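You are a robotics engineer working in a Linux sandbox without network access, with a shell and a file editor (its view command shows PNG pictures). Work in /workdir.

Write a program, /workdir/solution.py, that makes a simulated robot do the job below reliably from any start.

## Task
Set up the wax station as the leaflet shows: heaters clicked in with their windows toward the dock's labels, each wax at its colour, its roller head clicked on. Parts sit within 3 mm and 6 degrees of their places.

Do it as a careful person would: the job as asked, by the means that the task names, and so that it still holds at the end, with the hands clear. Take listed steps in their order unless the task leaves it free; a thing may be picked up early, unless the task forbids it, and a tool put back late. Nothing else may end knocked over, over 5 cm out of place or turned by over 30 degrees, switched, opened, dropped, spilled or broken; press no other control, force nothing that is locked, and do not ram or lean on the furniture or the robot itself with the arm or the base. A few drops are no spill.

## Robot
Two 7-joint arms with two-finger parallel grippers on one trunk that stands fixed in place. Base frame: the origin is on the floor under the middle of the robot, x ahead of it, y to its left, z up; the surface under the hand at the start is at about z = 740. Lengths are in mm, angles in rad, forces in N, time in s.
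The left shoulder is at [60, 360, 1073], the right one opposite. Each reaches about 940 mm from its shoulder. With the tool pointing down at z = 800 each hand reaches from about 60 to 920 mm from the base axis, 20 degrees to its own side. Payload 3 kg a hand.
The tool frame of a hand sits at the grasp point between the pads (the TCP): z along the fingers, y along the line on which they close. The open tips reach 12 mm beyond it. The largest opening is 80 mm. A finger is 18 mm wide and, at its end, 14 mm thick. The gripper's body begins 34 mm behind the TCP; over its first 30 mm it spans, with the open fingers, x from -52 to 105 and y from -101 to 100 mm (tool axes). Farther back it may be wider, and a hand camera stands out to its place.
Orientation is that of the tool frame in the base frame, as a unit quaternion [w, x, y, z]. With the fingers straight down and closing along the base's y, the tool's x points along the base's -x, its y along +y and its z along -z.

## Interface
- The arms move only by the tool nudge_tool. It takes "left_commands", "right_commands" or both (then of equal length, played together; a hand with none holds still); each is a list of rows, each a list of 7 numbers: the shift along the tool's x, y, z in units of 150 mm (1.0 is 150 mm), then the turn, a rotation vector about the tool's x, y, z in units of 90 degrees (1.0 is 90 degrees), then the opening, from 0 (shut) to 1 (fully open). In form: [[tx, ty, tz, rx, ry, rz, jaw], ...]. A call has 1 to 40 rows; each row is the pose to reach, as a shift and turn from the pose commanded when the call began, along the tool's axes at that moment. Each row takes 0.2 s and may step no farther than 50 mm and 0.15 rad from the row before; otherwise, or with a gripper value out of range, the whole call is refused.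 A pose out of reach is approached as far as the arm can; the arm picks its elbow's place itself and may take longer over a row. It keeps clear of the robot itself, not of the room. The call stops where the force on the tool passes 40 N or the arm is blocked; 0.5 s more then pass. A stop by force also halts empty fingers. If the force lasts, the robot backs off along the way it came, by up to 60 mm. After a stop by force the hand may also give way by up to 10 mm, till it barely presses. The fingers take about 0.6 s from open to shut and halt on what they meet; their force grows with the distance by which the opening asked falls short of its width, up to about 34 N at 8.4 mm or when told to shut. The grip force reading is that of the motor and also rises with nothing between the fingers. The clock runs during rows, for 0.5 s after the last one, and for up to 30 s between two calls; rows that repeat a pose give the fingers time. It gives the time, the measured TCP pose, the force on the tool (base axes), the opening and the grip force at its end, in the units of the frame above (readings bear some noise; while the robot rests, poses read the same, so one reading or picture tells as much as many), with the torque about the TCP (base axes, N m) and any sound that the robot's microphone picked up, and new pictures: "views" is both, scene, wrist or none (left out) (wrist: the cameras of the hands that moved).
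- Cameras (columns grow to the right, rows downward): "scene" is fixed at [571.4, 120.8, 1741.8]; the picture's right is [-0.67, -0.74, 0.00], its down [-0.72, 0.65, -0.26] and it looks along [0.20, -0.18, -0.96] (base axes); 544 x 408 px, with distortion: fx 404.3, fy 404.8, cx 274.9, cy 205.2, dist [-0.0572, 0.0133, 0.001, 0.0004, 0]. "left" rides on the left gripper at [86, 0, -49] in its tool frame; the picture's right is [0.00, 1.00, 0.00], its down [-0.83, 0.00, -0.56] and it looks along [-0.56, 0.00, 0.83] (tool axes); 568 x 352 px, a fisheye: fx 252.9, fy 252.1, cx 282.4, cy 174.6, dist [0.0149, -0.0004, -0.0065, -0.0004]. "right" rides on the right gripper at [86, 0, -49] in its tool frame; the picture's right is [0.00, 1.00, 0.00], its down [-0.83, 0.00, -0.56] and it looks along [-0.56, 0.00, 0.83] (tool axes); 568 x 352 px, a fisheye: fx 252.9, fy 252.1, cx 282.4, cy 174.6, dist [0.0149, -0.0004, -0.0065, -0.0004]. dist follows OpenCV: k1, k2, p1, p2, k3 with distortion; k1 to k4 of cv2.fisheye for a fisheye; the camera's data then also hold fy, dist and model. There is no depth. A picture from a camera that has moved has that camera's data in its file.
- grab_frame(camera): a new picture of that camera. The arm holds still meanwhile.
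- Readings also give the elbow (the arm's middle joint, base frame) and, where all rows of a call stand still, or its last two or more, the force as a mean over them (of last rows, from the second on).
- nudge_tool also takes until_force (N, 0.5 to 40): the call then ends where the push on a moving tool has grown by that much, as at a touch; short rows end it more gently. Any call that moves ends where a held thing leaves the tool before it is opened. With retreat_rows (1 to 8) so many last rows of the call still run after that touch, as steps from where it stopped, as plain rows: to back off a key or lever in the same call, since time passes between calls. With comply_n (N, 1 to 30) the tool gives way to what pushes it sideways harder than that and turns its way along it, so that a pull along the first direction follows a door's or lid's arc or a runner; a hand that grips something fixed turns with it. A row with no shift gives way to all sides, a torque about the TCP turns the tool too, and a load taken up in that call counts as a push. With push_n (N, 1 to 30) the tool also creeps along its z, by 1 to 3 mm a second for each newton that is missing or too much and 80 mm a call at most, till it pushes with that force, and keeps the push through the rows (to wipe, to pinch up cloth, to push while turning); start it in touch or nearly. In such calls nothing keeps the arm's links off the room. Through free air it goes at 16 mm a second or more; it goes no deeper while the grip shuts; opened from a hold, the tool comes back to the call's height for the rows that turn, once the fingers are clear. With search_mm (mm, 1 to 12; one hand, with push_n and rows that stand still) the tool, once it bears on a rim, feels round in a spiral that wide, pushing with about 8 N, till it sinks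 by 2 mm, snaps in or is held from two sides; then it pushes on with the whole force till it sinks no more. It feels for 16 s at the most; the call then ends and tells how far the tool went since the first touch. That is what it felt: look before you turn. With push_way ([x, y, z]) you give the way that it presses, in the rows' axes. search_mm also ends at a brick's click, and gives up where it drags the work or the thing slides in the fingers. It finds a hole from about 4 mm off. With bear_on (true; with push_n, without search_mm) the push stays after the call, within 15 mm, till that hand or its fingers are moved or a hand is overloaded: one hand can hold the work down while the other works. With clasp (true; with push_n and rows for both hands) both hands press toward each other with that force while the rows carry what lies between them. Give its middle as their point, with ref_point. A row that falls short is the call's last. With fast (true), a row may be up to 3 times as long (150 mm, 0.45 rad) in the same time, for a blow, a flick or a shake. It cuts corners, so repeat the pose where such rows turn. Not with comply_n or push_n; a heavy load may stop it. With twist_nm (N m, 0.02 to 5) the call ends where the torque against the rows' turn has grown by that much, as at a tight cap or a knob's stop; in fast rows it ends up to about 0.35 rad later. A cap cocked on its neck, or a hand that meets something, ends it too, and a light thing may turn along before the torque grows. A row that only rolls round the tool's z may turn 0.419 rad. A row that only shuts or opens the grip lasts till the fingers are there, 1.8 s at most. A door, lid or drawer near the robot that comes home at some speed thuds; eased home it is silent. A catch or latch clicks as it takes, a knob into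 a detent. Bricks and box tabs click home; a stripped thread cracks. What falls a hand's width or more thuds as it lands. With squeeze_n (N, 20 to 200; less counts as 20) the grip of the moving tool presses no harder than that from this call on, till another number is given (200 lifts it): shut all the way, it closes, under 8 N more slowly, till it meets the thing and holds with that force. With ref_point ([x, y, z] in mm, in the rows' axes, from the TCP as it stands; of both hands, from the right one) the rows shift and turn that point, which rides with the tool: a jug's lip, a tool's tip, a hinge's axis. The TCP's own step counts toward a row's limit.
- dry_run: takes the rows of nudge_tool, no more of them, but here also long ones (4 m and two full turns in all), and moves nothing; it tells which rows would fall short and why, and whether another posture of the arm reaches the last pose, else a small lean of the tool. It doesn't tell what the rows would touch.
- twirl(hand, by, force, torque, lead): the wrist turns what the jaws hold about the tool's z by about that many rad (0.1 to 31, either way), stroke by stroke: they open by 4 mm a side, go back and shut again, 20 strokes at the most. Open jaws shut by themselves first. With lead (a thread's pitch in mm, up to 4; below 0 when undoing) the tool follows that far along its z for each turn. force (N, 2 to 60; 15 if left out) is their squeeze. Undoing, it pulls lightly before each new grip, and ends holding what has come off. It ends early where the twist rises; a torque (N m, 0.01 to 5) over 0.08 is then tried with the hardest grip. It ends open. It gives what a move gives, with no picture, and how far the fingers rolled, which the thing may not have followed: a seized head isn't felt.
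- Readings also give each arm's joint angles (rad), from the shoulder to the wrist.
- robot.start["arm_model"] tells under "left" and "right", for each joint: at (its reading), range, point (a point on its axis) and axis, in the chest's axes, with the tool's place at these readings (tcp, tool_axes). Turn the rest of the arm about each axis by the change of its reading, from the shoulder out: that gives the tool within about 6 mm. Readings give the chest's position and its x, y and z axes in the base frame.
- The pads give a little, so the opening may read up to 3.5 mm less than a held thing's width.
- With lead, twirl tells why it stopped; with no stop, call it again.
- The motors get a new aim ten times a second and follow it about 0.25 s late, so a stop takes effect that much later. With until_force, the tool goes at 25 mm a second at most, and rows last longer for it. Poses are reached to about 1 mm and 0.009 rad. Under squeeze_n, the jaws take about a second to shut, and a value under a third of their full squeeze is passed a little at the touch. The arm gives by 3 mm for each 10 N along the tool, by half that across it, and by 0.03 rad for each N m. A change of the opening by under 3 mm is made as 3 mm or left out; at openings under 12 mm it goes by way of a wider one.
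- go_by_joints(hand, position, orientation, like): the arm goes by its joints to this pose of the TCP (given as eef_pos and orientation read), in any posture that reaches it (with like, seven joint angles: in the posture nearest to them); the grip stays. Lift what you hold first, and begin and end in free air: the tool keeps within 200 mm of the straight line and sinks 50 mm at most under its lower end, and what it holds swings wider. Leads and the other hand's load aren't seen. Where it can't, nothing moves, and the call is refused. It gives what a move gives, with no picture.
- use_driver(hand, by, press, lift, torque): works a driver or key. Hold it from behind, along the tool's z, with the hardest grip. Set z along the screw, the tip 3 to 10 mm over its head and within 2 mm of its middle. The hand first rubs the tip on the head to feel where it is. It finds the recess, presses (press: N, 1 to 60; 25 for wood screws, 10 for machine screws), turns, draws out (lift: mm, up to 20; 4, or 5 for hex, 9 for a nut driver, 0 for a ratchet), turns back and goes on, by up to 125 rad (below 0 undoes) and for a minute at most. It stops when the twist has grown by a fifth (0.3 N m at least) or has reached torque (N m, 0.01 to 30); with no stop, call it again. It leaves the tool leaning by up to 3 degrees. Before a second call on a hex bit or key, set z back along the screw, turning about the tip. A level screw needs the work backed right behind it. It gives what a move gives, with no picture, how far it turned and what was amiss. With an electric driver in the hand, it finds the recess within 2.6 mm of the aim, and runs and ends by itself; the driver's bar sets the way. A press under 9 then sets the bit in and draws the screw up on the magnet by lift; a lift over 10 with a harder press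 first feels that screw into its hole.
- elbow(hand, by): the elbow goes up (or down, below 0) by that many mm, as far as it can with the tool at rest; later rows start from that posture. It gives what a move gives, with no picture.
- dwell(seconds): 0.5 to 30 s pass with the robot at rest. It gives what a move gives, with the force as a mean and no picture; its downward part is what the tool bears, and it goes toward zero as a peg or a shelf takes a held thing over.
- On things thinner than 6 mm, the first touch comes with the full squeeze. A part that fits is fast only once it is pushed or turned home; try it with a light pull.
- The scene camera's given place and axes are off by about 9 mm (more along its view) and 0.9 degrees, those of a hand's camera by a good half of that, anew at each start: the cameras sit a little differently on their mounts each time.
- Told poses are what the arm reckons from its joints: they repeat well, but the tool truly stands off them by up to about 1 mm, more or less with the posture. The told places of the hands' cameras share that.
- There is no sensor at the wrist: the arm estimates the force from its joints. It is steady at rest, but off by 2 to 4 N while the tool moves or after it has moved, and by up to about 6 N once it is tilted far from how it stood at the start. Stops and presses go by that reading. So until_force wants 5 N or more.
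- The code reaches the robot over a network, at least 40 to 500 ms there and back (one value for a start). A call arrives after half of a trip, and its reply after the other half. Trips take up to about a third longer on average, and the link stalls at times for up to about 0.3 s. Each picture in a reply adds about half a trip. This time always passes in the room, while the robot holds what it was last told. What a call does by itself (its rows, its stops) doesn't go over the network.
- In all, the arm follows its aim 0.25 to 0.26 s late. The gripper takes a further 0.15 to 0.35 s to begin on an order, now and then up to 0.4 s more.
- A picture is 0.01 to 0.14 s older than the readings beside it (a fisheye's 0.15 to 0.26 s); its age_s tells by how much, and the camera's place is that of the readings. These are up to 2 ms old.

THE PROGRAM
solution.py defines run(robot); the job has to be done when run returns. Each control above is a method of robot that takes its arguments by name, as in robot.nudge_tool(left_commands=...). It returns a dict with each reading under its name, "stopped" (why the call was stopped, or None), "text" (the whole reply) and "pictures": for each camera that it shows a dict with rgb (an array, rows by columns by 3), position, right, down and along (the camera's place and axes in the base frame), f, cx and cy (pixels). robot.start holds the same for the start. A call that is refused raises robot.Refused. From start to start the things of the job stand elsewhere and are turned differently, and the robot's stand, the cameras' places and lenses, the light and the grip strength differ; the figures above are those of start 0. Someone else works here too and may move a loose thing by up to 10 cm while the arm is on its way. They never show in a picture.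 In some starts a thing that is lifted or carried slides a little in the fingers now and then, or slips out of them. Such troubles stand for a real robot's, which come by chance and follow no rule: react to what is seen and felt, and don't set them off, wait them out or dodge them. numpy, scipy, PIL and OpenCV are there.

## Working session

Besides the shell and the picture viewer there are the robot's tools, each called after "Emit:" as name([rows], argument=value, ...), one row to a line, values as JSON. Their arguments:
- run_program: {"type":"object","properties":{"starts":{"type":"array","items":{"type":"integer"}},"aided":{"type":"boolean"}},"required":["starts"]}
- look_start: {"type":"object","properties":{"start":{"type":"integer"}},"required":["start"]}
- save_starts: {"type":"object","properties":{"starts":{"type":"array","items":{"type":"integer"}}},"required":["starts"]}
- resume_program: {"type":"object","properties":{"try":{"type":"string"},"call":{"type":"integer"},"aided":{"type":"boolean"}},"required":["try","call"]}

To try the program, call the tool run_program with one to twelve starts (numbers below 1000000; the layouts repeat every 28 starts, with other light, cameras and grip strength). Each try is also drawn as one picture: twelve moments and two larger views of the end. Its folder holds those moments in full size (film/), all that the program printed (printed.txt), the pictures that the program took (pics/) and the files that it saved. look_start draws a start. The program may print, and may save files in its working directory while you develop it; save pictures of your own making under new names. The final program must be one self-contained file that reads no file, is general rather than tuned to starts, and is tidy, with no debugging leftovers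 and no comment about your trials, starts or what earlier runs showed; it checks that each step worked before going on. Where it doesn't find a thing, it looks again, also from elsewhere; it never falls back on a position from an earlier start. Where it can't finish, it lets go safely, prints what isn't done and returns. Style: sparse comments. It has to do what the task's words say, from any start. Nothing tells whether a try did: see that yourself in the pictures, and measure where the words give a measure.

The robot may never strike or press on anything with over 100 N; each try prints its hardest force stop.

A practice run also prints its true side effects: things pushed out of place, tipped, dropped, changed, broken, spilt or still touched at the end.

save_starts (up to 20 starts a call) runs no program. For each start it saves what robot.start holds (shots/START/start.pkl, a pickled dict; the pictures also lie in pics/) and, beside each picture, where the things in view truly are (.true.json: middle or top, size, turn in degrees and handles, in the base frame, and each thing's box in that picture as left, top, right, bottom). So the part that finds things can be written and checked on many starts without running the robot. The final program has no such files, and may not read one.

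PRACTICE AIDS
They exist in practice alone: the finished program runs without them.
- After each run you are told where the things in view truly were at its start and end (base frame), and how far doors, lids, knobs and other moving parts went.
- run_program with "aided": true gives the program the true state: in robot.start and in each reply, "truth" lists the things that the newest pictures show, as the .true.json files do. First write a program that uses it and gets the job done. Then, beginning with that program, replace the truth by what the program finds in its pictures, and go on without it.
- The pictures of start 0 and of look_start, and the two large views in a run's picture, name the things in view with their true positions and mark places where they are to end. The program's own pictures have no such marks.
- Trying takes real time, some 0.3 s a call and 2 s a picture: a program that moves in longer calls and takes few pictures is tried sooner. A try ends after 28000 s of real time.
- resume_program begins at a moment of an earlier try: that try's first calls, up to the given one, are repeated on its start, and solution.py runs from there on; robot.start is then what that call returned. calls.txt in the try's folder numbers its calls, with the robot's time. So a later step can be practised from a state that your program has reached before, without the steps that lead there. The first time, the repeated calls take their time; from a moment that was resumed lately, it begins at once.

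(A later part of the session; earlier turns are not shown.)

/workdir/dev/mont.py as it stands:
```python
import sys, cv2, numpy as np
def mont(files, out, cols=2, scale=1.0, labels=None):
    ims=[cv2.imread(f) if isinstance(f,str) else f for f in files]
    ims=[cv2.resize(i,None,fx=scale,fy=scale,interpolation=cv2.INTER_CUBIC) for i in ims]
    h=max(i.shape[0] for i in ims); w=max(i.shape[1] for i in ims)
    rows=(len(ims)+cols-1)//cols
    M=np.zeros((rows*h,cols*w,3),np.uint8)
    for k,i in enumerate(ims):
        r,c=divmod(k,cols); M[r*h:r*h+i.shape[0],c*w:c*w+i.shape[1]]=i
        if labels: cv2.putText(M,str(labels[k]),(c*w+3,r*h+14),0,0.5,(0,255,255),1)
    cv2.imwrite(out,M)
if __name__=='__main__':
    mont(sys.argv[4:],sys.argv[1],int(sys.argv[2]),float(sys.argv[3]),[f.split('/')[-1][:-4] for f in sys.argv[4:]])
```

```bash
cd /workdir; cat dev/src/60_job.py dev/debug.py dev/lib.py dev/build.sh dev/x1.py
```

```text
# ---------------------------------------------------------------- the job

# Looks for the left hand, in the dock's frame: x, y, z, tilt, spin. The right hand mirrors them.
SURVEY = [(-200, -215, 250, 0, 0), (-40, -130, 205, 0, 0), (-120, -60, 195, 10, -60),
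          (-100, -50, 195, 15, -110), (-50, -20, 160, 40, -180), (-60, -190, 270, 34, -180),
          (-250, -190, 270, 34, -180), (-400, -190, 270, 34, -180)]
FINGER_DROP = 15.0  # how far a tilted hand's fingertips reach below its grasp point

# For each kind: the height of its seat over that of its base, how far above its seat it enters the
# base, how far above its seat the fingers have to leave it, and the opening for pressing on its top.
Seating = collections.namedtuple("Seating", "height entry let_go snaps press_opening")
SEATING = {"heater": Seating(18.0, 18.0, 8.0, True, 42), "wax": Seating(6.0, 94.0, 0.0, False, 0),
           "head": Seating(107.6, 8.4, 0.0, True, 0), "cover": Seating(100.0, 42.0, 0.0, False, 20),
           "bottle": Seating(18.0, 18.0, 0.0, False, 0)}


class Job:
    def __init__(self, robot):
        self.arms = [Arm(robot, "left"), Arm(robot, "right")]
        self.scene = None
        self.stacks = {colour: {} for colour in SLOT_X}

    # -------------------------------------------------- getting about

    def park(self, arm):
        if arm.off(arm.rest)[0] > 30:
            arm.go(at_height(arm.tool, max(arm.tool[2, 3], 990)), arm.rest, within=30)

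    def use(self, arm):
        for other in self.arms:
            if other is not arm:
                self.park(other)

    def route(self, arm, start, goal, part=None, held=None):
        """Up from the start and over everything nearby, to above the goal."""
        corners = np.vstack([box_corners(*box) for box in hand_boxes(OPEN)]
                            + ([apply(held, part.shape.corners)] if part else []))
        path = [start] + arm.between(start, goal, 30)
        hangs = max(-(corners @ T[2, :3]).min() for T in path)
        track = np.array([T[:2, 3] for T in path])
        tops = [apply(T, shape.corners)[:, 2].max() for shape, T in self.scene.things(part)
                if np.linalg.norm(track - T[:2, 3], axis=1).min() < 220]
        level = max(max(tops, default=self.scene.dock[2, 3] + DOCK_TOP) + 15 + hangs, goal[2, 3])
        return [at_height(start, max(level, start[2, 3])), at_height(goal, level)]

    def travel(self, arm, goal, part=None, held=None):
        self.use(arm)
        arm.go(*self.route(arm, arm.tool, goal, part, held), step=30 if part else 40)

    def look(self, arm):
        view = arm.look()
        view.balance(self.scene.dock)
        return view

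    def look_from(self, arm, x, y, z, tilt=34, spin=None):
        dock = self.scene.dock
        axes = attitude(heading(dock[:3, 1]), tilt, 180 if spin is None else spin)
        self.travel(arm, pose(axes, apply(dock, (x, y, z))))
        return self.look(arm)

    # -------------------------------------------------- finding things

    def find_dock(self):
        for x, y in ((660, 60), (660, -60), (600, 260), (600, -260), (760, 0)):
            arm = self.arms[y < 0]
            self.use(arm)
            arm.go(pose(DOWN, (x, y, 1010)), within=10)
            dock = rough_dock([arm.look()])
            if dock is not None:
                return pose(turn(Z, heading(dock[:3, 0])), dock[:3, 3])
        raise Setback("the dock wasn't found")

    def survey(self):
        self.scene = Scene(self.find_dock())
        views = [self.look_from(arm, x * arm.side, y, z, tilt, spin * arm.side)
                 for arm in self.arms for x, y, z, tilt, spin in SURVEY]
        self.scene.dock, used = calibrate(views, self.scene.dock)
        log('dock',self.scene.dock[:3,3],heading(self.scene.dock[:3,0]),len(used),[untwist(a.camera.error) for a in self.arms])  #DBG
        for view in views:
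            view.balance(self.scene.dock)
        self.find_in(views, self.scene.parts)

    def find_in(self, views, parts):
        for part in parts:
            T, sureness = self.scene.search(part.shape, views, self.scene.things())
            log('search',part.name,'%.2f'%sureness,compare(part.shape,T))  #DBG
            if sureness > 0.3:
                part.pose, part.found = T, True
                if part.shape is HEATER:
                    part.window = window_evidence(T, views, self.scene.things(part))

    def look_around(self, point):
        x, y, _ = apply(inverse(self.scene.dock), point)
        x, y = np.clip(x, -380, 420), np.clip(y - 70, -260, -90)
        arm = self.arms[int(x > 0)]
        return [self.look_from(arm, x + dx, y + dy, z) for dx, dy, z in
                ((-80, 0, 250), (80, 0, 250), (0, 50, 220), (0, -50, 220))]

    def look_everywhere(self):
        return [self.look_from(self.arms[int(x > 0)], x, y, 270) for x, y in
                ((-350, -200), (-200, -110), (-60, -210), (60, -110), (220, -210), (400, -150))]

    def find_missing(self):
        def missing():
            return [p for p in self.scene.parts if not p.found and p.shape is not TRAY and p.searches < 3]

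        while missing():
            part = missing()[0]
            near = part.pose is not None and part.searches != 1
            self.find_in(self.look_around(part.pose[:3, 3]) if near else self.look_everywhere(), missing())
            part.searches = 0 if part.found else part.searches + 1

    def notice_changes(self, view, part, held=None):
        """Marks the loose things that this view doesn't show where they were. Tells if there are any."""
        changed = False
        for other in self.scene.known(part):
            if not other.seated and other.shape is not TRAY:
                rest = [(DOCK, self.scene.dock), (part.shape, part.pose if held is None else view.tool @ held)]
                rest += [(p.shape, p.pose) for p in self.scene.known(part) if p is not other]
                score, area = agreement(other.shape, other.pose[None], [view], free_masks([view], rest))
                if area[0] > 0.1 and score[0] < 0.3*area[0]: log('      doubt',other.name,'%.2f %.2f'%(score[0]/area[0],area[0]))  #DBG
                if area[0] > 0.1 and score[0] < -0.3 * area[0]:
                    other.found, changed = False, True
        return changed

    def check_window(self, heater):
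        """Looks at a heater's wide faces till it is plain which of them has the window."""
        for side, arm in itertools.product((-1, 1), self.arms):
            if abs(heater.window) > 0.6 or not is_upright(heater.pose):
                break
            toward = -side * heater.pose[:3, 1]
            tool = pose(attitude(heading(toward), 0, heading(toward)), apply(heater.pose, (0, 40 * side, 170)))
            if np.isfinite(awkwardness(arm, tool[None])[0]):
                self.travel(arm, tool)
                heater.window += window_evidence(heater.pose, [self.look(arm)], self.scene.things(heater))
        if heater.window < 0:
            heater.pose, heater.window = heater.pose @ pose(turn(Z, 180)), -heater.window

    # -------------------------------------------------- taking and putting down

    def pick(self, part, move):
        """Grips the part. Gives its pose in the tool frame."""
        arm, shape = move.arm, part.shape
        width = width_in(shape, move.grasp)
        part.pose, arm.jaw = move.start, min(width + 12, OPEN)
        above = apply(part.pose, shape.corners)[:, 2].max() + FINGER_DROP + 12
        self.travel(arm, at_height(part.pose @ move.grasp, above + 35))
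        for height in (above, None):
            view = self.look(arm)
            T, sureness = self.scene.refine(shape, part.pose, [view], self.scene.things(part))
            log('  before grip',part.name,'%.2f'%sureness,'moved',T[:3,3]-part.pose[:3,3],compare(shape,T))  #DBG
            part.found = sureness > 0.3
            if self.notice_changes(view, part) or not part.found:
                raise Setback("things aren't where they were")
            part.pose = T if shape is not BOTTLE or not is_upright(T) else pose(part.pose[:3, :3], T[:3, 3])
            tool = part.pose @ move.grasp
            arm.go(at_height(tool, height or above), within=1.5)
        arm.lower(tool)
        if arm.off(tool)[0] < 4:
            arm.set_jaw(0, squeeze_n=20 if shape is COVER else 200)
        if abs(arm.opening + 1 - width) > 4:
            part.found = False
            raise Setback(f"the {part.name} wasn't gripped")
        return inverse(move.grasp)

    def held_pose(self, view, part, held):
        """Where the part truly sits in the fingers."""
        found = []
        for slide, swing in ((0, 0), (5, 0), (0, 10), (0, -10), (10, 0), (0, 20), (0, -20)):
            T = shifted(view.tool @ pose(turn(Y, swing)) @ held, -Z * slide)
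            motion, support, _ = fit([(part.shape, T)], [view], view.tool, (4, 0.4, 4, 0.5, 6, 0.5),
                                     (12, 8, 5, 3, 2, 2))
            found.append((support - 0.05 * bool(slide or swing), inverse(view.tool) @ motion @ T))
            if support > 0.6:
                break
        support, seen = max(found, key=lambda f: f[0])
        log('  in hand',part.name,'%.2f'%support,len(found),'change',fmt(seen@inverse(held)),compare(part.shape,view.tool@seen))  #DBG
        return seen if support > 0.25 else held

    def let_go(self, arm, by=12):
        arm.set_jaw(arm.opening + by)

    def put_down(self, part, move, held):
        arm = move.arm
        hover = shifted(move.end, Z * 15)
        self.travel(arm, hover @ inverse(held), part, held)
        arm.go(hover @ inverse(held))
        held = self.held_pose(self.look(arm), part, held)
        arm.go(hover @ inverse(held), within=1.5)
        arm.lower(shifted(move.end, -Z * 8) @ inverse(held), 6)
        self.let_go(arm)
        part.pose = move.end
        arm.rise(30)

    # -------------------------------------------------- seating

    def seat_of(self, kind, colour):
        stack = self.stacks[colour]
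        base = {"wax": "heater", "head": "wax", "cover": "heater"}.get(kind)
        under = stack[base].pose if base else self.scene.dock @ pose(at=(SLOT_X[colour], 5, 0))
        return shifted(under, Z * SEATING[kind].height)

    def seat_seen(self, view, kind, colour, carried):
        """The seat as this view shows it."""
        stack = list(self.stacks[colour].values())
        group = [(p.shape, p.pose) for p in stack] or [(DOCK, self.scene.dock)]
        others = [(p.shape, p.pose) for p in self.scene.known() if p.seated and p not in stack]
        seat = self.seat_of(kind, colour)
        motion, support, _ = fit(group, [view], seat, (3, 3, 0.3, 0.05, 0.05, 1), (8, 5, 3, 2, 2),
                                 others + [carried])
        log('  seat seen %.2f'%support,fmt(inverse(seat)@motion@seat))  #DBG
        if support < 0.3:
            raise Setback("the seat isn't where it was")
        seat = motion @ seat
        return pose(turn(Z, heading(seat[:3, 0])), seat[:3, 3])

    def insert(self, part, colour, move, held):
        """Lowers the held part into its seat as far as the fingers allow. Gives the seat and the hold."""
        arm, kind = move.arm, part.shape.kind
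        how = SEATING[kind]
        spun = inverse(self.seat_of(kind, colour)) @ move.end
        for attempt in range(4):
            seat = self.seat_of(kind, colour)
            before = seat @ pose(at=(0, -45, how.entry + 8)) @ spun @ inverse(held)
            if attempt == 0:
                self.travel(arm, before, part, held)
            arm.go(before)
            view = self.look(arm)
            held = self.held_pose(view, part, held)
            seat = self.seat_seen(view, kind, colour, (part.shape, view.tool @ held))

            def over(height):
                return shifted(seat, Z * height) @ spun @ inverse(held)

            arm.go(at_height(over(0), over(how.entry + 8)[2, 3]) , step=20)
            arm.go(over(how.entry + 4), within=0.5)
            arm.snapped = False
            lowest = how.let_go or -8
            if kind == "wax":
                lowest = max(-8, seat[2, 3] - how.height + HEATER.high[2] + FINGER_DROP + 2 - over(0)[2, 3])
            arm.lower(over(lowest))
            left = arm.tool[2, 3] - over(0)[2, 3]
            log('  lowered: left %.1f'%left,'lowest %.1f'%lowest,truth_of(arm,part.shape,arm.tool@held))  #DBG
            if left < how.entry - 4:
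                return seat, held, left
            arm.go(over(how.entry + 8))
        raise Setback(f"the {part.name} didn't go in")

    def press(self, arm, part, force):
        """Presses on the part's top with the fingertips. Gives how far it stands above its seat."""
        top = apply(part.pose, Z * (part.shape.high[2] + FINGER_DROP))
        tool = pose(arm.tool[:3, :3], top)
        arm.go(shifted(tool, Z * 20))
        arm.set_jaw(SEATING[part.shape.kind].press_opening)
        arm.go(shifted(tool, Z * 10), within=1.0)
        arm.lower(shifted(tool, -Z * 8))
        arm.push(force)
        arm.push(4)
        left = arm.tool[2, 3] - top[2]
        log('  pressed: left %.1f'%left,arm.snapped,truth_of(arm,part.shape,part.pose))  #DBG
        arm.rise(30)
        return left

    def seat(self, part, colour, move, held):
        arm, kind = move.arm, part.shape.kind
        how = SEATING[kind]
        seat, held, left = self.insert(part, colour, move, held)
        if kind == "head" or left > max(how.let_go + 3, 2.5) and kind != "wax":
            arm.push(28 if how.snaps else 15)
            arm.push(4)
            left = (arm.tool @ held)[2, 3] - seat[2, 3]
            log('  pushed: left %.1f'%left,arm.snapped,truth_of(arm,part.shape,arm.tool@held))  #DBG
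        self.let_go(arm, 4 if kind == "heater" else 6)
        part.pose, part.seated = seat, True
        self.stacks[colour][kind] = part
        arm.rise(35)
        for _ in range(2):
            if (arm.snapped if how.snaps else left < 2):
                break
            left = self.press(arm, part, 29 if how.snaps else 15)

    # -------------------------------------------------- the steps

    def reachable(self, part, move):
        arm, held = move.arm, inverse(move.grasp)
        self.use(arm)
        start, end = move.start @ move.grasp, move.end @ move.grasp
        entry = shifted(end, Z * (SEATING[part.shape.kind].entry + 8 if move.seats else 15))
        return arm.reaches([*self.route(arm, arm.tool, start), start,
                            *self.route(arm, start, entry, part, held), end])

    def options(self, parts, seat):
        """Moves that bring one of the parts closer to the seat, the best first."""
        planners = [(part, Planner(self.scene, self.arms, part)) for part in parts]
        for tier in (Planner.direct, Planner.by_spot):
            moves = [(move, part) for part, planner in planners for move in tier(planner, seat)[:6]]
            yield from sorted(moves, key=lambda option: option[0].cost)
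        for part in parts:
            loose = [p for p in self.scene.known(part) if not p.seated and p.shape is not TRAY]
            for other in sorted(loose, key=lambda p: np.linalg.norm(p.pose[:3, 3] - part.pose[:3, 3]))[:4]:
                planner = Planner(self.scene, self.arms, part, other)
                if planner.direct(seat) or planner.by_spot(seat):
                    for move in Planner(self.scene, self.arms, other).aside(part.pose[:3, 3])[:4]:
                        yield move, other

    def advance(self, shape, colour):
        self.find_missing()
        parts = [p for p in self.scene.known() if p.shape is shape and not p.seated]
        for part in parts if shape is HEATER else []:
            self.check_window(part)
        for move, part in self.options(parts, self.seat_of(shape.kind, colour)):
            log('plan',part.name,describe(move))  #DBG
            if self.reachable(part, move):
                break
        else:
            return False
        try:
            held = self.pick(part, move)
            if move.seats:
                self.seat(part, colour, move, held)
            else:
                self.put_down(part, move, held)
        except Setback as setback:
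            log('SETBACK',setback)  #DBG
            self.recover(move.arm, part)
        return True

    def recover(self, arm, part):
        if arm.jaw == 0:
            part.found = False
            part.pose = pose(at=arm.tool[:3, 3])
        arm.set_jaw(min(arm.opening + 12, OPEN))
        arm.rise(40)

    def install(self, shape, colour):
        for _ in range(8):
            if shape.kind in self.stacks[colour] or not self.advance(shape, colour):
                break

    def run(self):
        for arm in self.arms[::-1]:
            self.park(arm)
        self.survey()
        steps = [(HEATER, colour) for colour in ("green", "yellow", "pink")]
        steps += [(shapes[colour], colour) for shapes in (WAX, HEAD) for colour in WAXES]
        steps += [(COVER, colour) for colour in WAXES] + [(BOTTLE, "blue")]
        for shape, colour in steps:
            log('=====',shape.kind,colour)  #DBG
            self.install(shape, colour)
        for arm in self.arms:
            self.park(arm)


def run(robot):
    robot = spy(robot)  #DBG
    Job(robot).run()


import pickle, atexit, sys as _sys
np.set_printoptions(precision=1, suppress=True, linewidth=220)
DBG = dict(truth={}, shots=[], robot=None, fine=[], last=[])
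def log(*a, level=0):
    line = ' '.join(str(x) for x in a)
    open('fine.txt', 'a').write(line + '\n')
    if level == 0 and line.startswith(('SETBACK', 'NOTE')): print(line[:200])
def fmt(T):
    v = untwist(T); return '%s %s' % (v[:3], np.degrees(v[3:]))
def _match(shape, name):
    k = {'dock': 'dock', 'heater': 'roll-on', 'cover': 'cover', 'bottle': 'bottle', 'tray': 'tray'}.get(shape.kind)
    if shape.kind == 'wax': k = WAXES[shape.colour] + ' wax'
    if shape.kind == 'head': k = shape.colour + ' roller'
    return k in name
def compare(shape, T):
    if T is None: return 'none'
    m = apply(T, shape.middle); L = [t for t in DBG['last'] + list(DBG['truth'].values()) if _match(shape, t['name'])]
    tilt = np.degrees(np.arccos(np.clip(T[2, 2], -1, 1)))
    s = 'at %s yaw %.0f tilt %.0f' % (m, heading(T[:3, 0]), tilt)
    if not L: return s
    t = min(L, key=lambda t: np.linalg.norm(m - t['centre']))
    return s + ' | true-me %s yaw %.0f tilt %s' % (t['centre'] - m, t['yaw'], t['tilt'])
def truth_of(arm, shape, T):
    if not DBG['truth']: return ''
    DBG['robot'].grab_frame(camera=arm.name)
    return compare(shape, T)
def describe(m):
    f = lambda T: 'az%4.0f t%3.0f%s L%.0f' % (heading(T[:3, 2]), np.degrees(np.arccos(-T[2, 2])), '^' if T[2, 0] > 0 else 'v', np.linalg.norm(wrists(m.arm, T[None])[0] - m.arm.shoulder))
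    return '%s c%.1f %s -> %s h%.0f %s' % (m.arm.name, m.cost, f(m.start @ m.grasp), f(m.end @ m.grasp), m.grasp[2, 3], 'SEAT' if m.seats else 'to %s' % m.end[:3, 3])
class spy:
    def __init__(s, robot):
        s.r = robot; DBG['robot'] = s; s.open = {h: robot.start[h + '_opening'] for h in ('left', 'right')}; s.n = 0
    def __getattr__(s, n): return getattr(s.r, n)
    def nudge_tool(s, **k):
        r = s.r.nudge_tool(**k); s.n += 1
        for h in s.open: s.open[h] = r[h + '_opening']
        return r
    def dry_run(s, **k):
        s.n += 1; r = s.r.dry_run(**k)
        if 'every row is in reach' not in r: log('    dry run:', r['text'][:300])
        return r
    def grab_frame(s, camera):
        r = s.r.grab_frame(camera=camera); s.n += 1
        DBG['last'] = r.get('truth') or []
        for t in DBG['last']: DBG['truth'][(t['name'], tuple(t['centre']))] = t
        log('    [shot %d call %d]' % (len(DBG['shots']), s.n), level=1)
        DBG['shots'].append(0)
        with open('shots.pk', 'ab') as f:
            pickle.dump(dict(cam=camera, pic=r['pictures'][camera], truth=r.get('truth'), read={camera + '_opening': s.open[camera]}), f)
        return r
import glob, pickle, json, sys, time
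for _f in sorted(glob.glob('/workdir/dev/src/*.py')): exec(compile(open(_f).read(),_f,'exec'))
exec(open('/workdir/dev/debug.py').read())
def log(*a,level=0): print(*a)
np.set_printoptions(precision=2,suppress=True,linewidth=200)
sys.path.insert(0,'/workdir/dev')
from mont import mont
def shape_of(n):
    if 'dock' in n: return DOCK
    if 'heater' in n: return HEATER
    if 'cover' in n: return COVER
    if 'bottle' in n: return BOTTLE
    if 'tray' in n: return TRAY
    for c,w in WAXES.items():
        if w+' wax' in n: return WAX[c]
        if c+' roller' in n: return HEAD[c]
def load(run):
    import os
    if os.path.exists(f'/workdir/runs/{run}/shots.pkl'): S=pickle.load(open(f'/workdir/runs/{run}/shots.pkl','rb'))
    else:
        S=[]; f=open(f'/workdir/runs/{run}/shots.pk','rb')
        while f.peek(1): S.append(pickle.load(f))
    cams={'left':Camera(),'right':Camera()}
    V={i:View(s['pic'],cams[s['cam']],s['read'][s['cam']+'_opening']) for i,s in enumerate(S) if s['cam']!='scene'}
    T={}
    for s in S:
        for t in s['truth'] or []: T[(t['name'],tuple(t['centre']))]=t
    return S,cams,V,list(T.values())
def true_pose(t):
    sh=shape_of(t['name']); R=turn(Z,t['yaw'])
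    return pose(R,np.array(t['centre'])-Z*t['size'][2]/2)
def draw(view,group,sc=3,reach=3,others=(),crop=None,found=True):
    im=cv2.resize(view.rgb[...,::-1].astype(np.uint8),None,fx=sc,fy=sc,interpolation=cv2.INTER_CUBIC)
    m=cv2.resize(view.mask,None,fx=sc,fy=sc,interpolation=cv2.INTER_NEAREST)
    cv2.drawContours(im,cv2.findContours(m,cv2.RETR_LIST,cv2.CHAIN_APPROX_NONE)[0],-1,(255,255,0),1)
    e=Edges(view,group,reach,others)
    for p,w,o,f in zip(e.pixels,e.way,e.offset,e.firmness()):
        a=(p+0.5)*sc-0.5; b=(p+w*o+0.5)*sc-0.5
        if found and f>0.1: cv2.line(im,tuple((a*16).astype(int)),tuple((b*16).astype(int)),(0,255,255),1,cv2.LINE_AA,4)
        cv2.circle(im,tuple((a*16).astype(int)),12,(0,0,255),-1,cv2.LINE_AA,4)
    if crop and len(e.pixels):
        c=(e.pixels.min(0)+e.pixels.max(0))/2*sc; x0=int(np.clip(c[0]-crop[0]/2,0,im.shape[1]-crop[0])); y0=int(np.clip(c[1]-crop[1]/2,0,im.shape[0]-crop[1]))
        im=im[y0:y0+crop[1],x0:x0+crop[0]]
    return im
#!/bin/bash
cd /workdir
if [ "$1" = final ]; then cat dev/src/*.py | grep -v '#DBG' > solution.py; else cat dev/src/*.py dev/debug.py > solution.py; fi
python3 -m py_compile solution.py && wc -l solution.py
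def run(robot):
    robot=spy(robot)
    a=Arm(robot,'right'); a.jaw=0
    for k in range(12):
        a.move(shifted(a.tool,Z*10),step=5)
        r=robot.grab_frame(camera='right')
        print(a.tool[:3,3],a.opening,a.stopped,[(t['centre'],t['tilt']) for t in r['truth'] if 'honey' in t['name']])
        if a.stopped: break
```

View /workdir/start0/pics/000_scene.png

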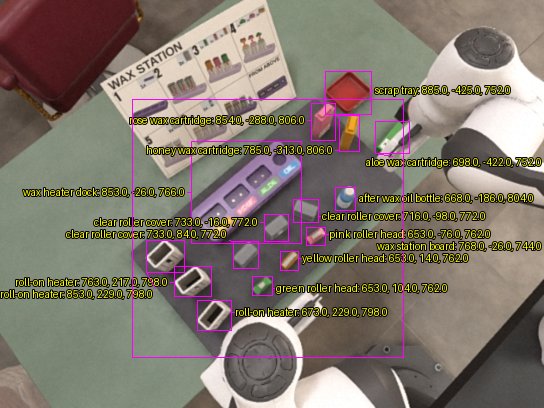

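```bash
cd /workdir; ls runs/010_start26 runs/010_start26/film; grep -v '\[shot' runs/010_start26/fine.txt | cut -c1-220 | sed -n '20,140p'
```

```text
runs/010_start26:
calls.txt
film
film.png
fine.txt
pics
printed.txt
shots.pk
solution.py

runs/010_start26/film:
00_0s.png
01_20s.png
02_45s.png
03_80s.png
04_101s.png
05_118s.png
06_152s.png
07_184s.png
08_218s.png
09_255s.png
10_321s.png
11_365s.png
    r 5 {} jaw 80 -> [ 661.7 -380.3 1016.4] off [-0.4  0.1 -0.3] 0.2 F [-0.6  1.   0.1] op 79.9 58.5  
dock [853.5  15.7 746.2] -90.2695152378914 16 [array([-4.5,  0.6, -1.8,  0. , -0. ,  0. ]), array([ 2.1,  4.5,  1.2, -0. , -0. ,  0. ])]
search scrap tray 0.45 at [ 884.5 -376.2  750.2] yaw 90 tilt 0 | true-me [0.5 1.2 1.8] yaw -90 tilt 0
search honey wax 0.69 at [ 762.7 -234.3  804.2] yaw 84 tilt 0 | true-me [0.3 0.3 1.8] yaw -96 tilt 0
search rose wax 0.80 at [ 852.2 -246.9  804.2] yaw 94 tilt 0 | true-me [0.8 0.9 1.8] yaw -86 tilt 0
search aloe wax 0.63 at [ 654.1 -296.4  804.2] yaw 39 tilt 0 | true-me [-0.1  0.4  1.8] yaw -141 tilt 0
search oil bottle 0.62 at [ 667.6 -143.4  802.2] yaw 155 tilt 0 | true-me [ 0.4 -0.6  1.8] yaw -90 tilt 0
search heater 0.51 at [855.5 271.2 796.2] yaw -88 tilt 0 | true-me [-2.5 -0.2  1.8] yaw -87 tilt 0
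search heater 0.69 at [764.5 259.6 796.2] yaw -95 tilt 0 | true-me [-1.5 -0.6  1.8] yaw -95 tilt 0
search heater 0.73 at [674.3 272.1 796.2] yaw -82 tilt 0 | true-me [-1.3 -1.1  1.8] yaw -82 tilt 0
search yellow roller head 0.73 at [653.4  56.5 760.1] yaw 95 tilt 0 | true-me [-0.4 -0.5  1.9] yaw -85 tilt 0
search pink roller head 0.72 at [652.8 -33.2 760.1] yaw 82 tilt 0 | true-me [ 0.2 -0.8  1.9] yaw -98 tilt 0
search green roller head 0.73 at [653.8 146.3 760.1] yaw 90 tilt 0 | true-me [-0.8 -0.3  1.9] yaw -90 tilt 0
search cover 0.76 at [756.7 -75.  770.2] yaw -174 tilt 0 | true-me [ 0.3 -0.   1.8] yaw 7 tilt 0
search cover 0.74 at [733.8 125.6 770.2] yaw 94 tilt 0 | true-me [-0.8  0.4  1.8] yaw -86 tilt 0
search cover 0.71 at [733.3  25.6 770.2] yaw 87 tilt 0 | true-me [-0.3  0.4  1.8] yaw -93 tilt 0
===== heater green
    r 11 {} jaw 80 -> [ 449.4 -440.2 1080.3] off [-0.6 -0.2  0.3] 0.7 F [-0.5  1.3 -1. ] op 79.9 80.2  
    l 19 {} jaw 80 -> [634.6 266.3 915.9] off [-0.  -0.5 -0.3] 0.4 F [-1.8  1.3  0.8] op 79.9 84.7  
plan heater right c3.0 az   8 t 45^ L705 -> az  -0 t 45^ L673 h101 SEAT
    l 20 {} jaw 80 -> [ 450.3  440.6 1079.4] off [ 0.3  0.6 -0.6] 0.8 F [-2.3  0.   3.1] op 79.9 89.9  
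    r 21 {} jaw 72 -> [667.7 274.5 909.7] off [-6.6  2.4  1.5] 0.6 F [-0.9  0.1  0.1] op 72.1 95.3  
    r 1 {} jaw 72 -> [674.7 272.1 907.1] off [ 0.4 -0.  -1.1] 0.7 F [-1.7 -0.5  0. ] op 72.1 96.2  
  before grip heater 0.80 moved [-1.3 -1.2  0. ] at [673.  271.  796.2] yaw -82 tilt 0 | true-me [0.  0.  1.8] yaw -82 tilt 0
    r 1 {} jaw 72 -> [672.8 271.2 872.9] off [-0.2  0.2 -0.3] 0.3 F [-0.9 -0.5 -0.4] op 72.1 97.5  
  before grip heater 0.74 moved [ 0.2 -0.7  0. ] at [673.2 270.3 796.2] yaw -82 tilt 0 | true-me [-0.2  0.7  1.8] yaw -82 tilt 0
    r 1 {} jaw 72 -> [673.4 270.6 874. ] off [0.2 0.3 0.8] 0.2 F [ 0.   0.  -0.3] op 72.1 98.9  
    r 6 {'until_force': 8} jaw 72 -> [673.7 270.5 847.4] off [0.5 0.2 0.2] 0.1 F [-1.6  0.3  0.7] op 72.1 100.8  
    r 3 {'squeeze_n': 200} jaw 0 -> [673.5 270.4 847.6] off [-0.2 -0.1  0.2] 0.5 F [-1.1  0.9  2.8] op 59.8 103.0  
    r 17 {} jaw 0 -> [674.5 269.7 940. ] off [-138.8  298.8  -38.4] 8.0 F [-1.4  0.6  0.5] op 31.3 104.4 stopped in row 4 (right hand): the held thing left the tool; the commanded pose is now the measured one 
SETBACK the right arm was stopped: stopped in row 4 (right hand): the held thing left the tool; the commanded pose is now the measured one
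    r 3 {} jaw 43 -> [674.5 269.8 940.2] off [0.  0.1 0.2] 0.0 F [-1.5  0.8  0.6] op 42.8 106.3  
    r 3 {} jaw 43 -> [674.4 269.4 979.9] off [-0.1 -0.4 -0.3] 0.1 F [-1.5  0.9 -0.3] op 42.8 107.5  
    r 20 {} jaw 43 -> [ 449.7 -439.9 1079.9] off [-0.3  0.1 -0.1] 0.1 F [-2.2  0.7 -1.3] op 42.8 112.2  
    l 11 {} jaw 80 -> [605.2 350.5 995.4] off [ 0.3  0.5 -0.8] 0.4 F [-3.6 -1.  -0.4] op 79.9 115.2  
    l 6 {} jaw 80 -> [603.8 190.7 996.8] off [-0.3  0.7  0.6] 0.1 F [-2.2  0.6 -1.2] op 79.9 118.2  
    l 4 {} jaw 80 -> [654.6 269.4 966.3] off [ 0.1 -0.4  0.1] 0.1 F [-1.8  0.6  0.4] op 79.9 120.8  
    l 4 {} jaw 80 -> [554.4 270.2 966.3] off [-0.1 -0.1  0.1] 0.1 F [-2.   0.3 -0.9] op 79.9 122.7  
search heater 0.19 at [688.2 261.2 796.2] yaw 8 tilt 0 | true-me [-14.2  10.8   1.8] yaw -82 tilt 0
    l 6 {} jaw 80 -> [ 655.8  366.2 1016. ] off [ 0.7 -0.4 -0.2] 0.2 F [-1.8  0.1  0.3] op 79.9 126.1  
    l 6 {} jaw 80 -> [ 744.   217.9 1015.8] off [-0.4  1.7 -0.4] 0.3 F [-3.2  0.6 -0.3] op 79.9 129.1  
    l 6 {} jaw 80 -> [ 643.6   75.6 1016.5] off [-0.2 -1.1  0.3] 0.5 F [-2.2  0.8 -1.1] op 79.9 131.4  
    l 12 {} jaw 80 -> [ 450.2  439.  1078.8] off [ 0.2 -1.  -1.2] 0.4 F [-1.3  1.6  0.2] op 79.9 135.6  
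    r 14 {} jaw 43 -> [ 742.1  -43.4 1016. ] off [-1.1  0.4 -0.2] 0.3 F [-0.7 -1.3  0.1] op 42.8 139.1  
    r 6 {} jaw 43 -> [ 643.3 -203.8 1016.8] off [ 0.9 -0.5  0.6] 0.6 F [-0.9  1.4 -1. ] op 42.8 141.4  
    r 6 {} jaw 43 -> [ 702.1 -382.9 1016.1] off [ 0.5  0.7 -0.1] 0.5 F [-1.4  1.  -0.5] op 42.8 143.7  
search heater 0.65 at [674.4 272.3 796.2] yaw -83 tilt 0 | true-me [-0.4 -0.3  1.8] yaw -82 tilt 0
    r 11 {} jaw 43 -> [ 448.7 -438.9 1079.3] off [-1.3  1.1 -0.7] 0.6 F [-0.7  1.6 -1.3] op 42.8 147.6  
    l 19 {} jaw 80 -> [634.6 266.8 917.3] off [-0.2 -0.4  1.1] 0.2 F [-2.5  1.3  0.5] op 79.9 152.1  
plan heater right c3.1 az   7 t 45^ L706 -> az  -0 t 45^ L673 h101 SEAT
    l 20 {} jaw 80 -> [ 450.8  441.  1078.8] off [ 0.8  1.  -1.2] 0.7 F [ 0.2  0.7 -0.2] op 79.9 157.3  
    r 21 {} jaw 72 -> [671.5 271.7 905. ] off [-2.9 -0.6 -3.2] 0.4 F [-1.2 -0.4  0.2] op 71.7 162.9  
    r 1 {} jaw 72 -> [674.9 271.9 907.2] off [ 0.5 -0.4 -1. ] 0.2 F [-2.4 -0.6 -0.2] op 71.7 163.9  
  before grip heater 0.80 moved [ 0.  -0.4  0. ] at [674.5 271.9 796.2] yaw -82 tilt 0 | true-me [-0.5  0.1  1.8] yaw -82 tilt 0
    r 1 {} jaw 72 -> [674.7 272.1 874.3] off [0.2 0.2 1.1] 0.4 F [-1.5 -0.8 -1.5] op 71.7 165.4  
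  before grip heater 0.82 moved [-0.4 -0.8  0. ] at [674.  271.1 796.2] yaw -82 tilt 0 | true-me [-0.   0.9  1.8] yaw -82 tilt 0
    r 1 {} jaw 72 -> [673.8 271.5 873.2] off [-0.2  0.4 -0. ] 0.1 F [-1.  -0.8 -1.4] op 71.7 166.6  
    r 6 {'until_force': 8} jaw 72 -> [674.2 270.7 847.6] off [ 0.2 -0.4  0.4] 0.1 F [-1.1  0.1 -1.1] op 71.7 168.5  
    r 3 {'squeeze_n': 200} jaw 0 -> [674.  271.  847.5] off [-0.2  0.3 -0.1] 0.1 F [-1.1  0.5 -1.3] op 59.8 170.1  
    r 17 {} jaw 0 -> [811.8 -28.9 978.9] off [-1.5  0.2  0.6] 0.4 F [-2.1  0.6 -2. ] op 59.8 174.2  
    r 3 {} jaw 0 -> [813.5 -30.4 891.6] off [ 0.2 -1.3  0.4] 0.4 F [-1.4  0.6 -0.9] op 59.8 175.4  
  in hand heater 0.89 1 change [-0.4  0.4 -0.3] [0.1 0.2 0.1] at [813.1 -30.3 840. ] yaw -91 tilt 0 | true-me [-0.1  0.3  2. ] yaw -90 tilt 1
  seat seen 0.82 [-0.3 -0.8  0.2] [0.  0.  0.1]
    r 3 {} jaw 0 -> [858.1 -28.2 890.7] off [ 0.2  0.4 -0.8] 0.3 F [-1.4  1.5 -0.6] op 59.8 177.1  
    r 1 {} jaw 0 -> [858.2 -28.4 887.9] off [0.3 0.2 0.4] 0.3 F [-1.   1.3  0.4] op 59.8 177.9  
    r 1 {} jaw 0 -> [858.1 -28.3 886.8] off [ 0.2  0.3 -0.7] 0.4 F [-0.4  1.4  0. ] op 59.8 178.8  
    r 1 {} jaw 0 -> [857.6 -29.1 887.6] off [-0.3 -0.5  0.1] 0.3 F [-0.2  1.9  0. ] op 59.8 179.7  
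    r 1 {} jaw 0 -> [858.3 -28.6 887.2] off [ 0.4  0.  -0.3] 0.4 F [-0.5  0.9 -0.6] op 59.8 180.5  
    r 3 {'until_force': 8} jaw 0 -> [857.3 -29.  873.2] off [-0.6 -0.4 -0.3] 0.2 F [ 2.3 -0.1 -1.6] op 59.8 181.8  
  lowered: left 7.7 lowest 8.0 at [857.  -29.4 822.1] yaw -90 tilt 0 | true-me [0.  0.4 1.9] yaw -90 tilt 0
    r 3 {} jaw 64 -> [857.  -28.2 873.9] off [-0.3  0.8  0.7] 0.5 F [-0.6  0.5 -0.4] op 63.9 183.3  
    r 2 {} jaw 64 -> [856.6 -28.4 908. ] off [-0.4 -0.2 -0.9] 0.0 F [-1.7  0.7 -0.8] op 63.9 184.4  
    r 1 {} jaw 64 -> [857.9 -29.4 900.2] off [ 0.4 -0.4  0.8] 0.0 F [-1.5  0.2 -0.7] op 63.9 185.2  
    r 3 {} jaw 42 -> [857.9 -29.5 900.1] off [ 0.  -0.1 -0.1] 0.0 F [-1.5 -0.1 -0.6] op 42.2 186.9  
    r 1 {} jaw 42 -> [857.9 -28.2 890.5] off [0.4 0.8 1.1] 0.0 F [-1.3  0.  -0.2] op 42.2 187.8  
    r 1 {} jaw 42 -> [857.1 -29.1 889. ] off [-0.4 -0.1 -0.4] 0.0 F [-1.3  0.4  0.2] op 42.2 188.7  
    r 4 {'until_force': 8} jaw 42 -> [857.7 -28.9 882.6] off [ 0.2  0.1 11.2] 0.4 F [-1.3  0.7  0.5] op 42.2 190.2 stopped in row 4 (right hand): the force on the tool changed by as much as was asked; the commanded pose 
    r 8 {'push_n': 29, 'push_way': [-0.7011253373714691, -0.002942698292515797, 0.7130319781205486]} jaw 42 -> [857.9 -29.  881.1] off [ 0.2 -0.1 -1.5] 1.1 F [-6.2 -3.4 28.8] op 42.2 192.5  snap
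    r 8 {'push_n': 4, 'push_way': [-0.7150235351728413, -0.0010673275836223183, 0.6990995672726185]} jaw 42 -> [857.5 -29.2 881.2] off [-0.4 -0.2  0.1] 1.0 F [-2.6 -0.9  4.9] op 42.2 194.8  
  pressed: left 1.8 True at [857.5 -29.  814.4] yaw -90 tilt 0 | true-me [0.5 0.  1.6] yaw -90 tilt 0
    r 2 {} jaw 42 -> [857.6 -29.8 908.3] off [ 0.1 -0.6 -2.9] 0.3 F [-2.1  0.4 -1.2] op 42.2 196.1  
===== heater yellow
plan heater left c0.0 az  -5 t 40^ L526 -> az  -0 t 40^ L645 h101 SEAT
    r 18 {} jaw 42 -> [ 447.8 -437.7 1078. ] off [-2.2  2.3 -2. ] 0.5 F [-1.4  1.1 -1.5] op 42.2 200.5  
    l 12 {} jaw 72 -> [765.1 261.4 908. ] off [ 0.6  1.8 -0.2] 0.4 F [-3.3 -1.2 -2.2] op 72.1 204.1  
  before grip heater 0.87 moved [ 0.1 -0.6  0. ] at [764.6 259.  796.2] yaw -96 tilt 0 | true-me [-1.6 -0.   1.8] yaw -95 tilt 0
    l 1 {} jaw 72 -> [765.4 258.6 873.2] off [ 0.8 -0.4 -0. ] 0.4 F [-2.9  0.3  0.4] op 72.1 205.5  
  before grip heater 0.78 moved [-0.8  0.3  0. ] at [763.8 259.3 796.2] yaw -95 tilt 0 | true-me [-0.8 -0.3  1.8] yaw -95 tilt 0
    l 1 {} jaw 72 -> [762.9 259.  873.1] off [-0.9 -0.3 -0.1] 0.3 F [-3.6 -0.4 -0.5] op 72.1 206.8  
    l 6 {'until_force': 8} jaw 72 -> [764.2 259.8 846.8] off [ 0.4  0.5 -0.4] 0.3 F [-2.7  0.2 -1.7] op 72.1 208.6  
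    l 3 {'squeeze_n': 200} jaw 0 -> [764.4 259.8 847. ] off [0.2 0.  0.2] 0.6 F [-2.9  0.8 -0.3] op 59.8 210.6  
    l 10 {} jaw 0 -> [813.4 121.7 980.7] off [-0.6  0.8  0.3] 0.4 F [-3.3 -0.9 -2.7] op 59.8 214.0  
    l 3 {} jaw 0 -> [813.8 120.  891.5] off [-0.2 -0.9  0.3] 0.1 F [-2.8  0.5 -1.2] op 59.8 216.1  
  in hand heater 0.83 1 change [ 0.3  0.1 -0.7] [-0.2  0.7  0.1] at [813.6 118.9 840.8] yaw -90 tilt 1 | true-me [-1.6  0.1  1.2] yaw -90 tilt 0
  seat seen 0.77 [0.2 0.2 0.3] [-0.  -0.  -0.4]
    l 3 {} jaw 0 -> [858.7 120.9 890.1] off [-0.6  0.3 -0.6] 0.3 F [-2.9  2.4 -1.3] op 59.8 217.7  
    l 1 {} jaw 0 -> [859.8 119.8 887.4] off [ 0.5 -0.8  0.7] 0.4 F [-3.5  2.1 -0.6] op 59.8 218.8  
    l 1 {} jaw 0 -> [859.3 120.9 886.6] off [-0.   0.3 -0.1] 0.2 F [-3.4  0.9 -0.3] op 59.8 219.8  
    l 3 {'until_force': 8} jaw 0 -> [858.9 120.5 871.9] off [-0.4 -0.1 -0.8] 0.4 F [-1.6  1.5 -1.5] op 59.8 221.1  
  lowered: left 7.2 lowest 8.0 at [859.  120.7 821.7] yaw -91 tilt 0 | true-me [-1.  -0.7  1.3] yaw -91 tilt 0
    l 3 {} jaw 64 -> [859.2 120.5 872.4] off [0.3 0.  0.5] 0.1 F [-2.5  1.2 -0.8] op 63.9 222.6  
    l 2 {} jaw 64 -> [858.9 120.6 906.9] off [-0.3  0.1 -0.5] 0.1 F [-1.4  1.3 -1.3] op 63.9 223.6  
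    l 1 {} jaw 64 -> [859.8 120.8 899.9] off [0.7 0.3 0.4] 0.1 F [-4.2  0.1 -0.6] op 63.9 225.2  
    l 3 {} jaw 42 -> [859.8 120.8 899.8] off [ 0.   0.  -0.1] 0.0 F [-4.1  0.1 -0.6] op 42.2 227.7  
    l 1 {} jaw 42 -> [858.2 120.7 890. ] off [-0.9  0.2  0.5] 0.1 F [-3.  -0.4 -0.3] op 42.2 228.5  
    l 1 {} jaw 42 -> [859.5 120.3 889.2] off [ 0.4 -0.2 -0.3] 0.4 F [-1.   1.2 -1.8] op 42.2 229.4  
    l 4 {'until_force': 8} jaw 42 -> [860.3 120.2 883.4] off [ 1.2 -0.3 11.9] 0.3 F [-1.8  0.9 -0.4] op 42.2 230.9 stopped in row 4 (left hand): the force on the tool changed by as much as was asked; the commanded pose n
    l 8 {'push_n': 29, 'push_way': [-0.6377186792185023, 0.004066218996079719, 0.770258626721496]} jaw 42 -> [859.7 120.3 882.1] off [-0.6  0.1 -1.3] 1.2 F [-9.   3.  29.1] op 42.2 233.1  snap
    l 8 {'push_n': 4, 'push_way': [-0.6527540061455924, 0.0009108288542573739, 0.7575693881432104]} jaw 42 -> [859.9 120.3 882.3] off [0.2 0.  0.2] 1.0 F [-3.4  0.1  3.9] op 42.2 235.4  
  pressed: left 2.8 True at [859.1 120.5 814.5] yaw -91 tilt 0 | true-me [-1.1  0.5  1.5] yaw -90 tilt 0
    l 2 {} jaw 42 -> [860.  120.1 908.7] off [ 0.1 -0.2 -3.6] 0.4 F [-1.8  1.1 -0.7] op 42.2 236.7  
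    l 1 {} jaw 42 -> [859.9 120.4 912.2] off [ 0.   0.1 -0.1] 0.4 F [-1.8  0.2 -0.8] op 42.2 237.6  
===== heater pink
plan heater left c0.0 az   2 t 40^ L613 -> az  -0 t 40^ L672 h101 SEAT
    l 5 {} jaw 72 -> [855.1 271.7 908. ] off [-0.4  0.5 -0.2] 0.2 F [-3.   1.7 -1.4] op 72.1 240.0  
  before grip heater 0.91 moved [-1.3 -0.3  0. ] at [854.2 270.9 796.2] yaw -87 tilt 0 | true-me [-1.2  0.1  1.8] yaw -87 tilt 0
    l 1 {} jaw 72 -> [854.3 269.9 873.2] off [ 0.1 -1.  -0. ] 0.2 F [-4.2 -1.   0.1] op 72.1 241.4  
  before grip heater 0.90 moved [-0.4  0.6  0. ] at [853.8 271.4 796.2] yaw -87 tilt 0 | true-me [-0.8 -0.4  1.8] yaw -87 tilt 0
    l 1 {} jaw 72 -> [854.2 271.5 873. ] off [ 0.4  0.1 -0.2] 0.2 F [-3.5 -0.7 -0.5] op 72.1 242.6  
    l 6 {'until_force': 8} jaw 72 -> [853.6 272.  847.7] off [-0.2  0.6  0.5] 0.4 F [-2.9 -1.1 -1.5] op 72.1 244.4  
    l 3 {'squeeze_n': 200} jaw 0 -> [853.4 271.4 847.7] off [-0.2 -0.6  0. ] 0.0 F [-3.  -1.1 -1.4] op 59.8 246.7  
```

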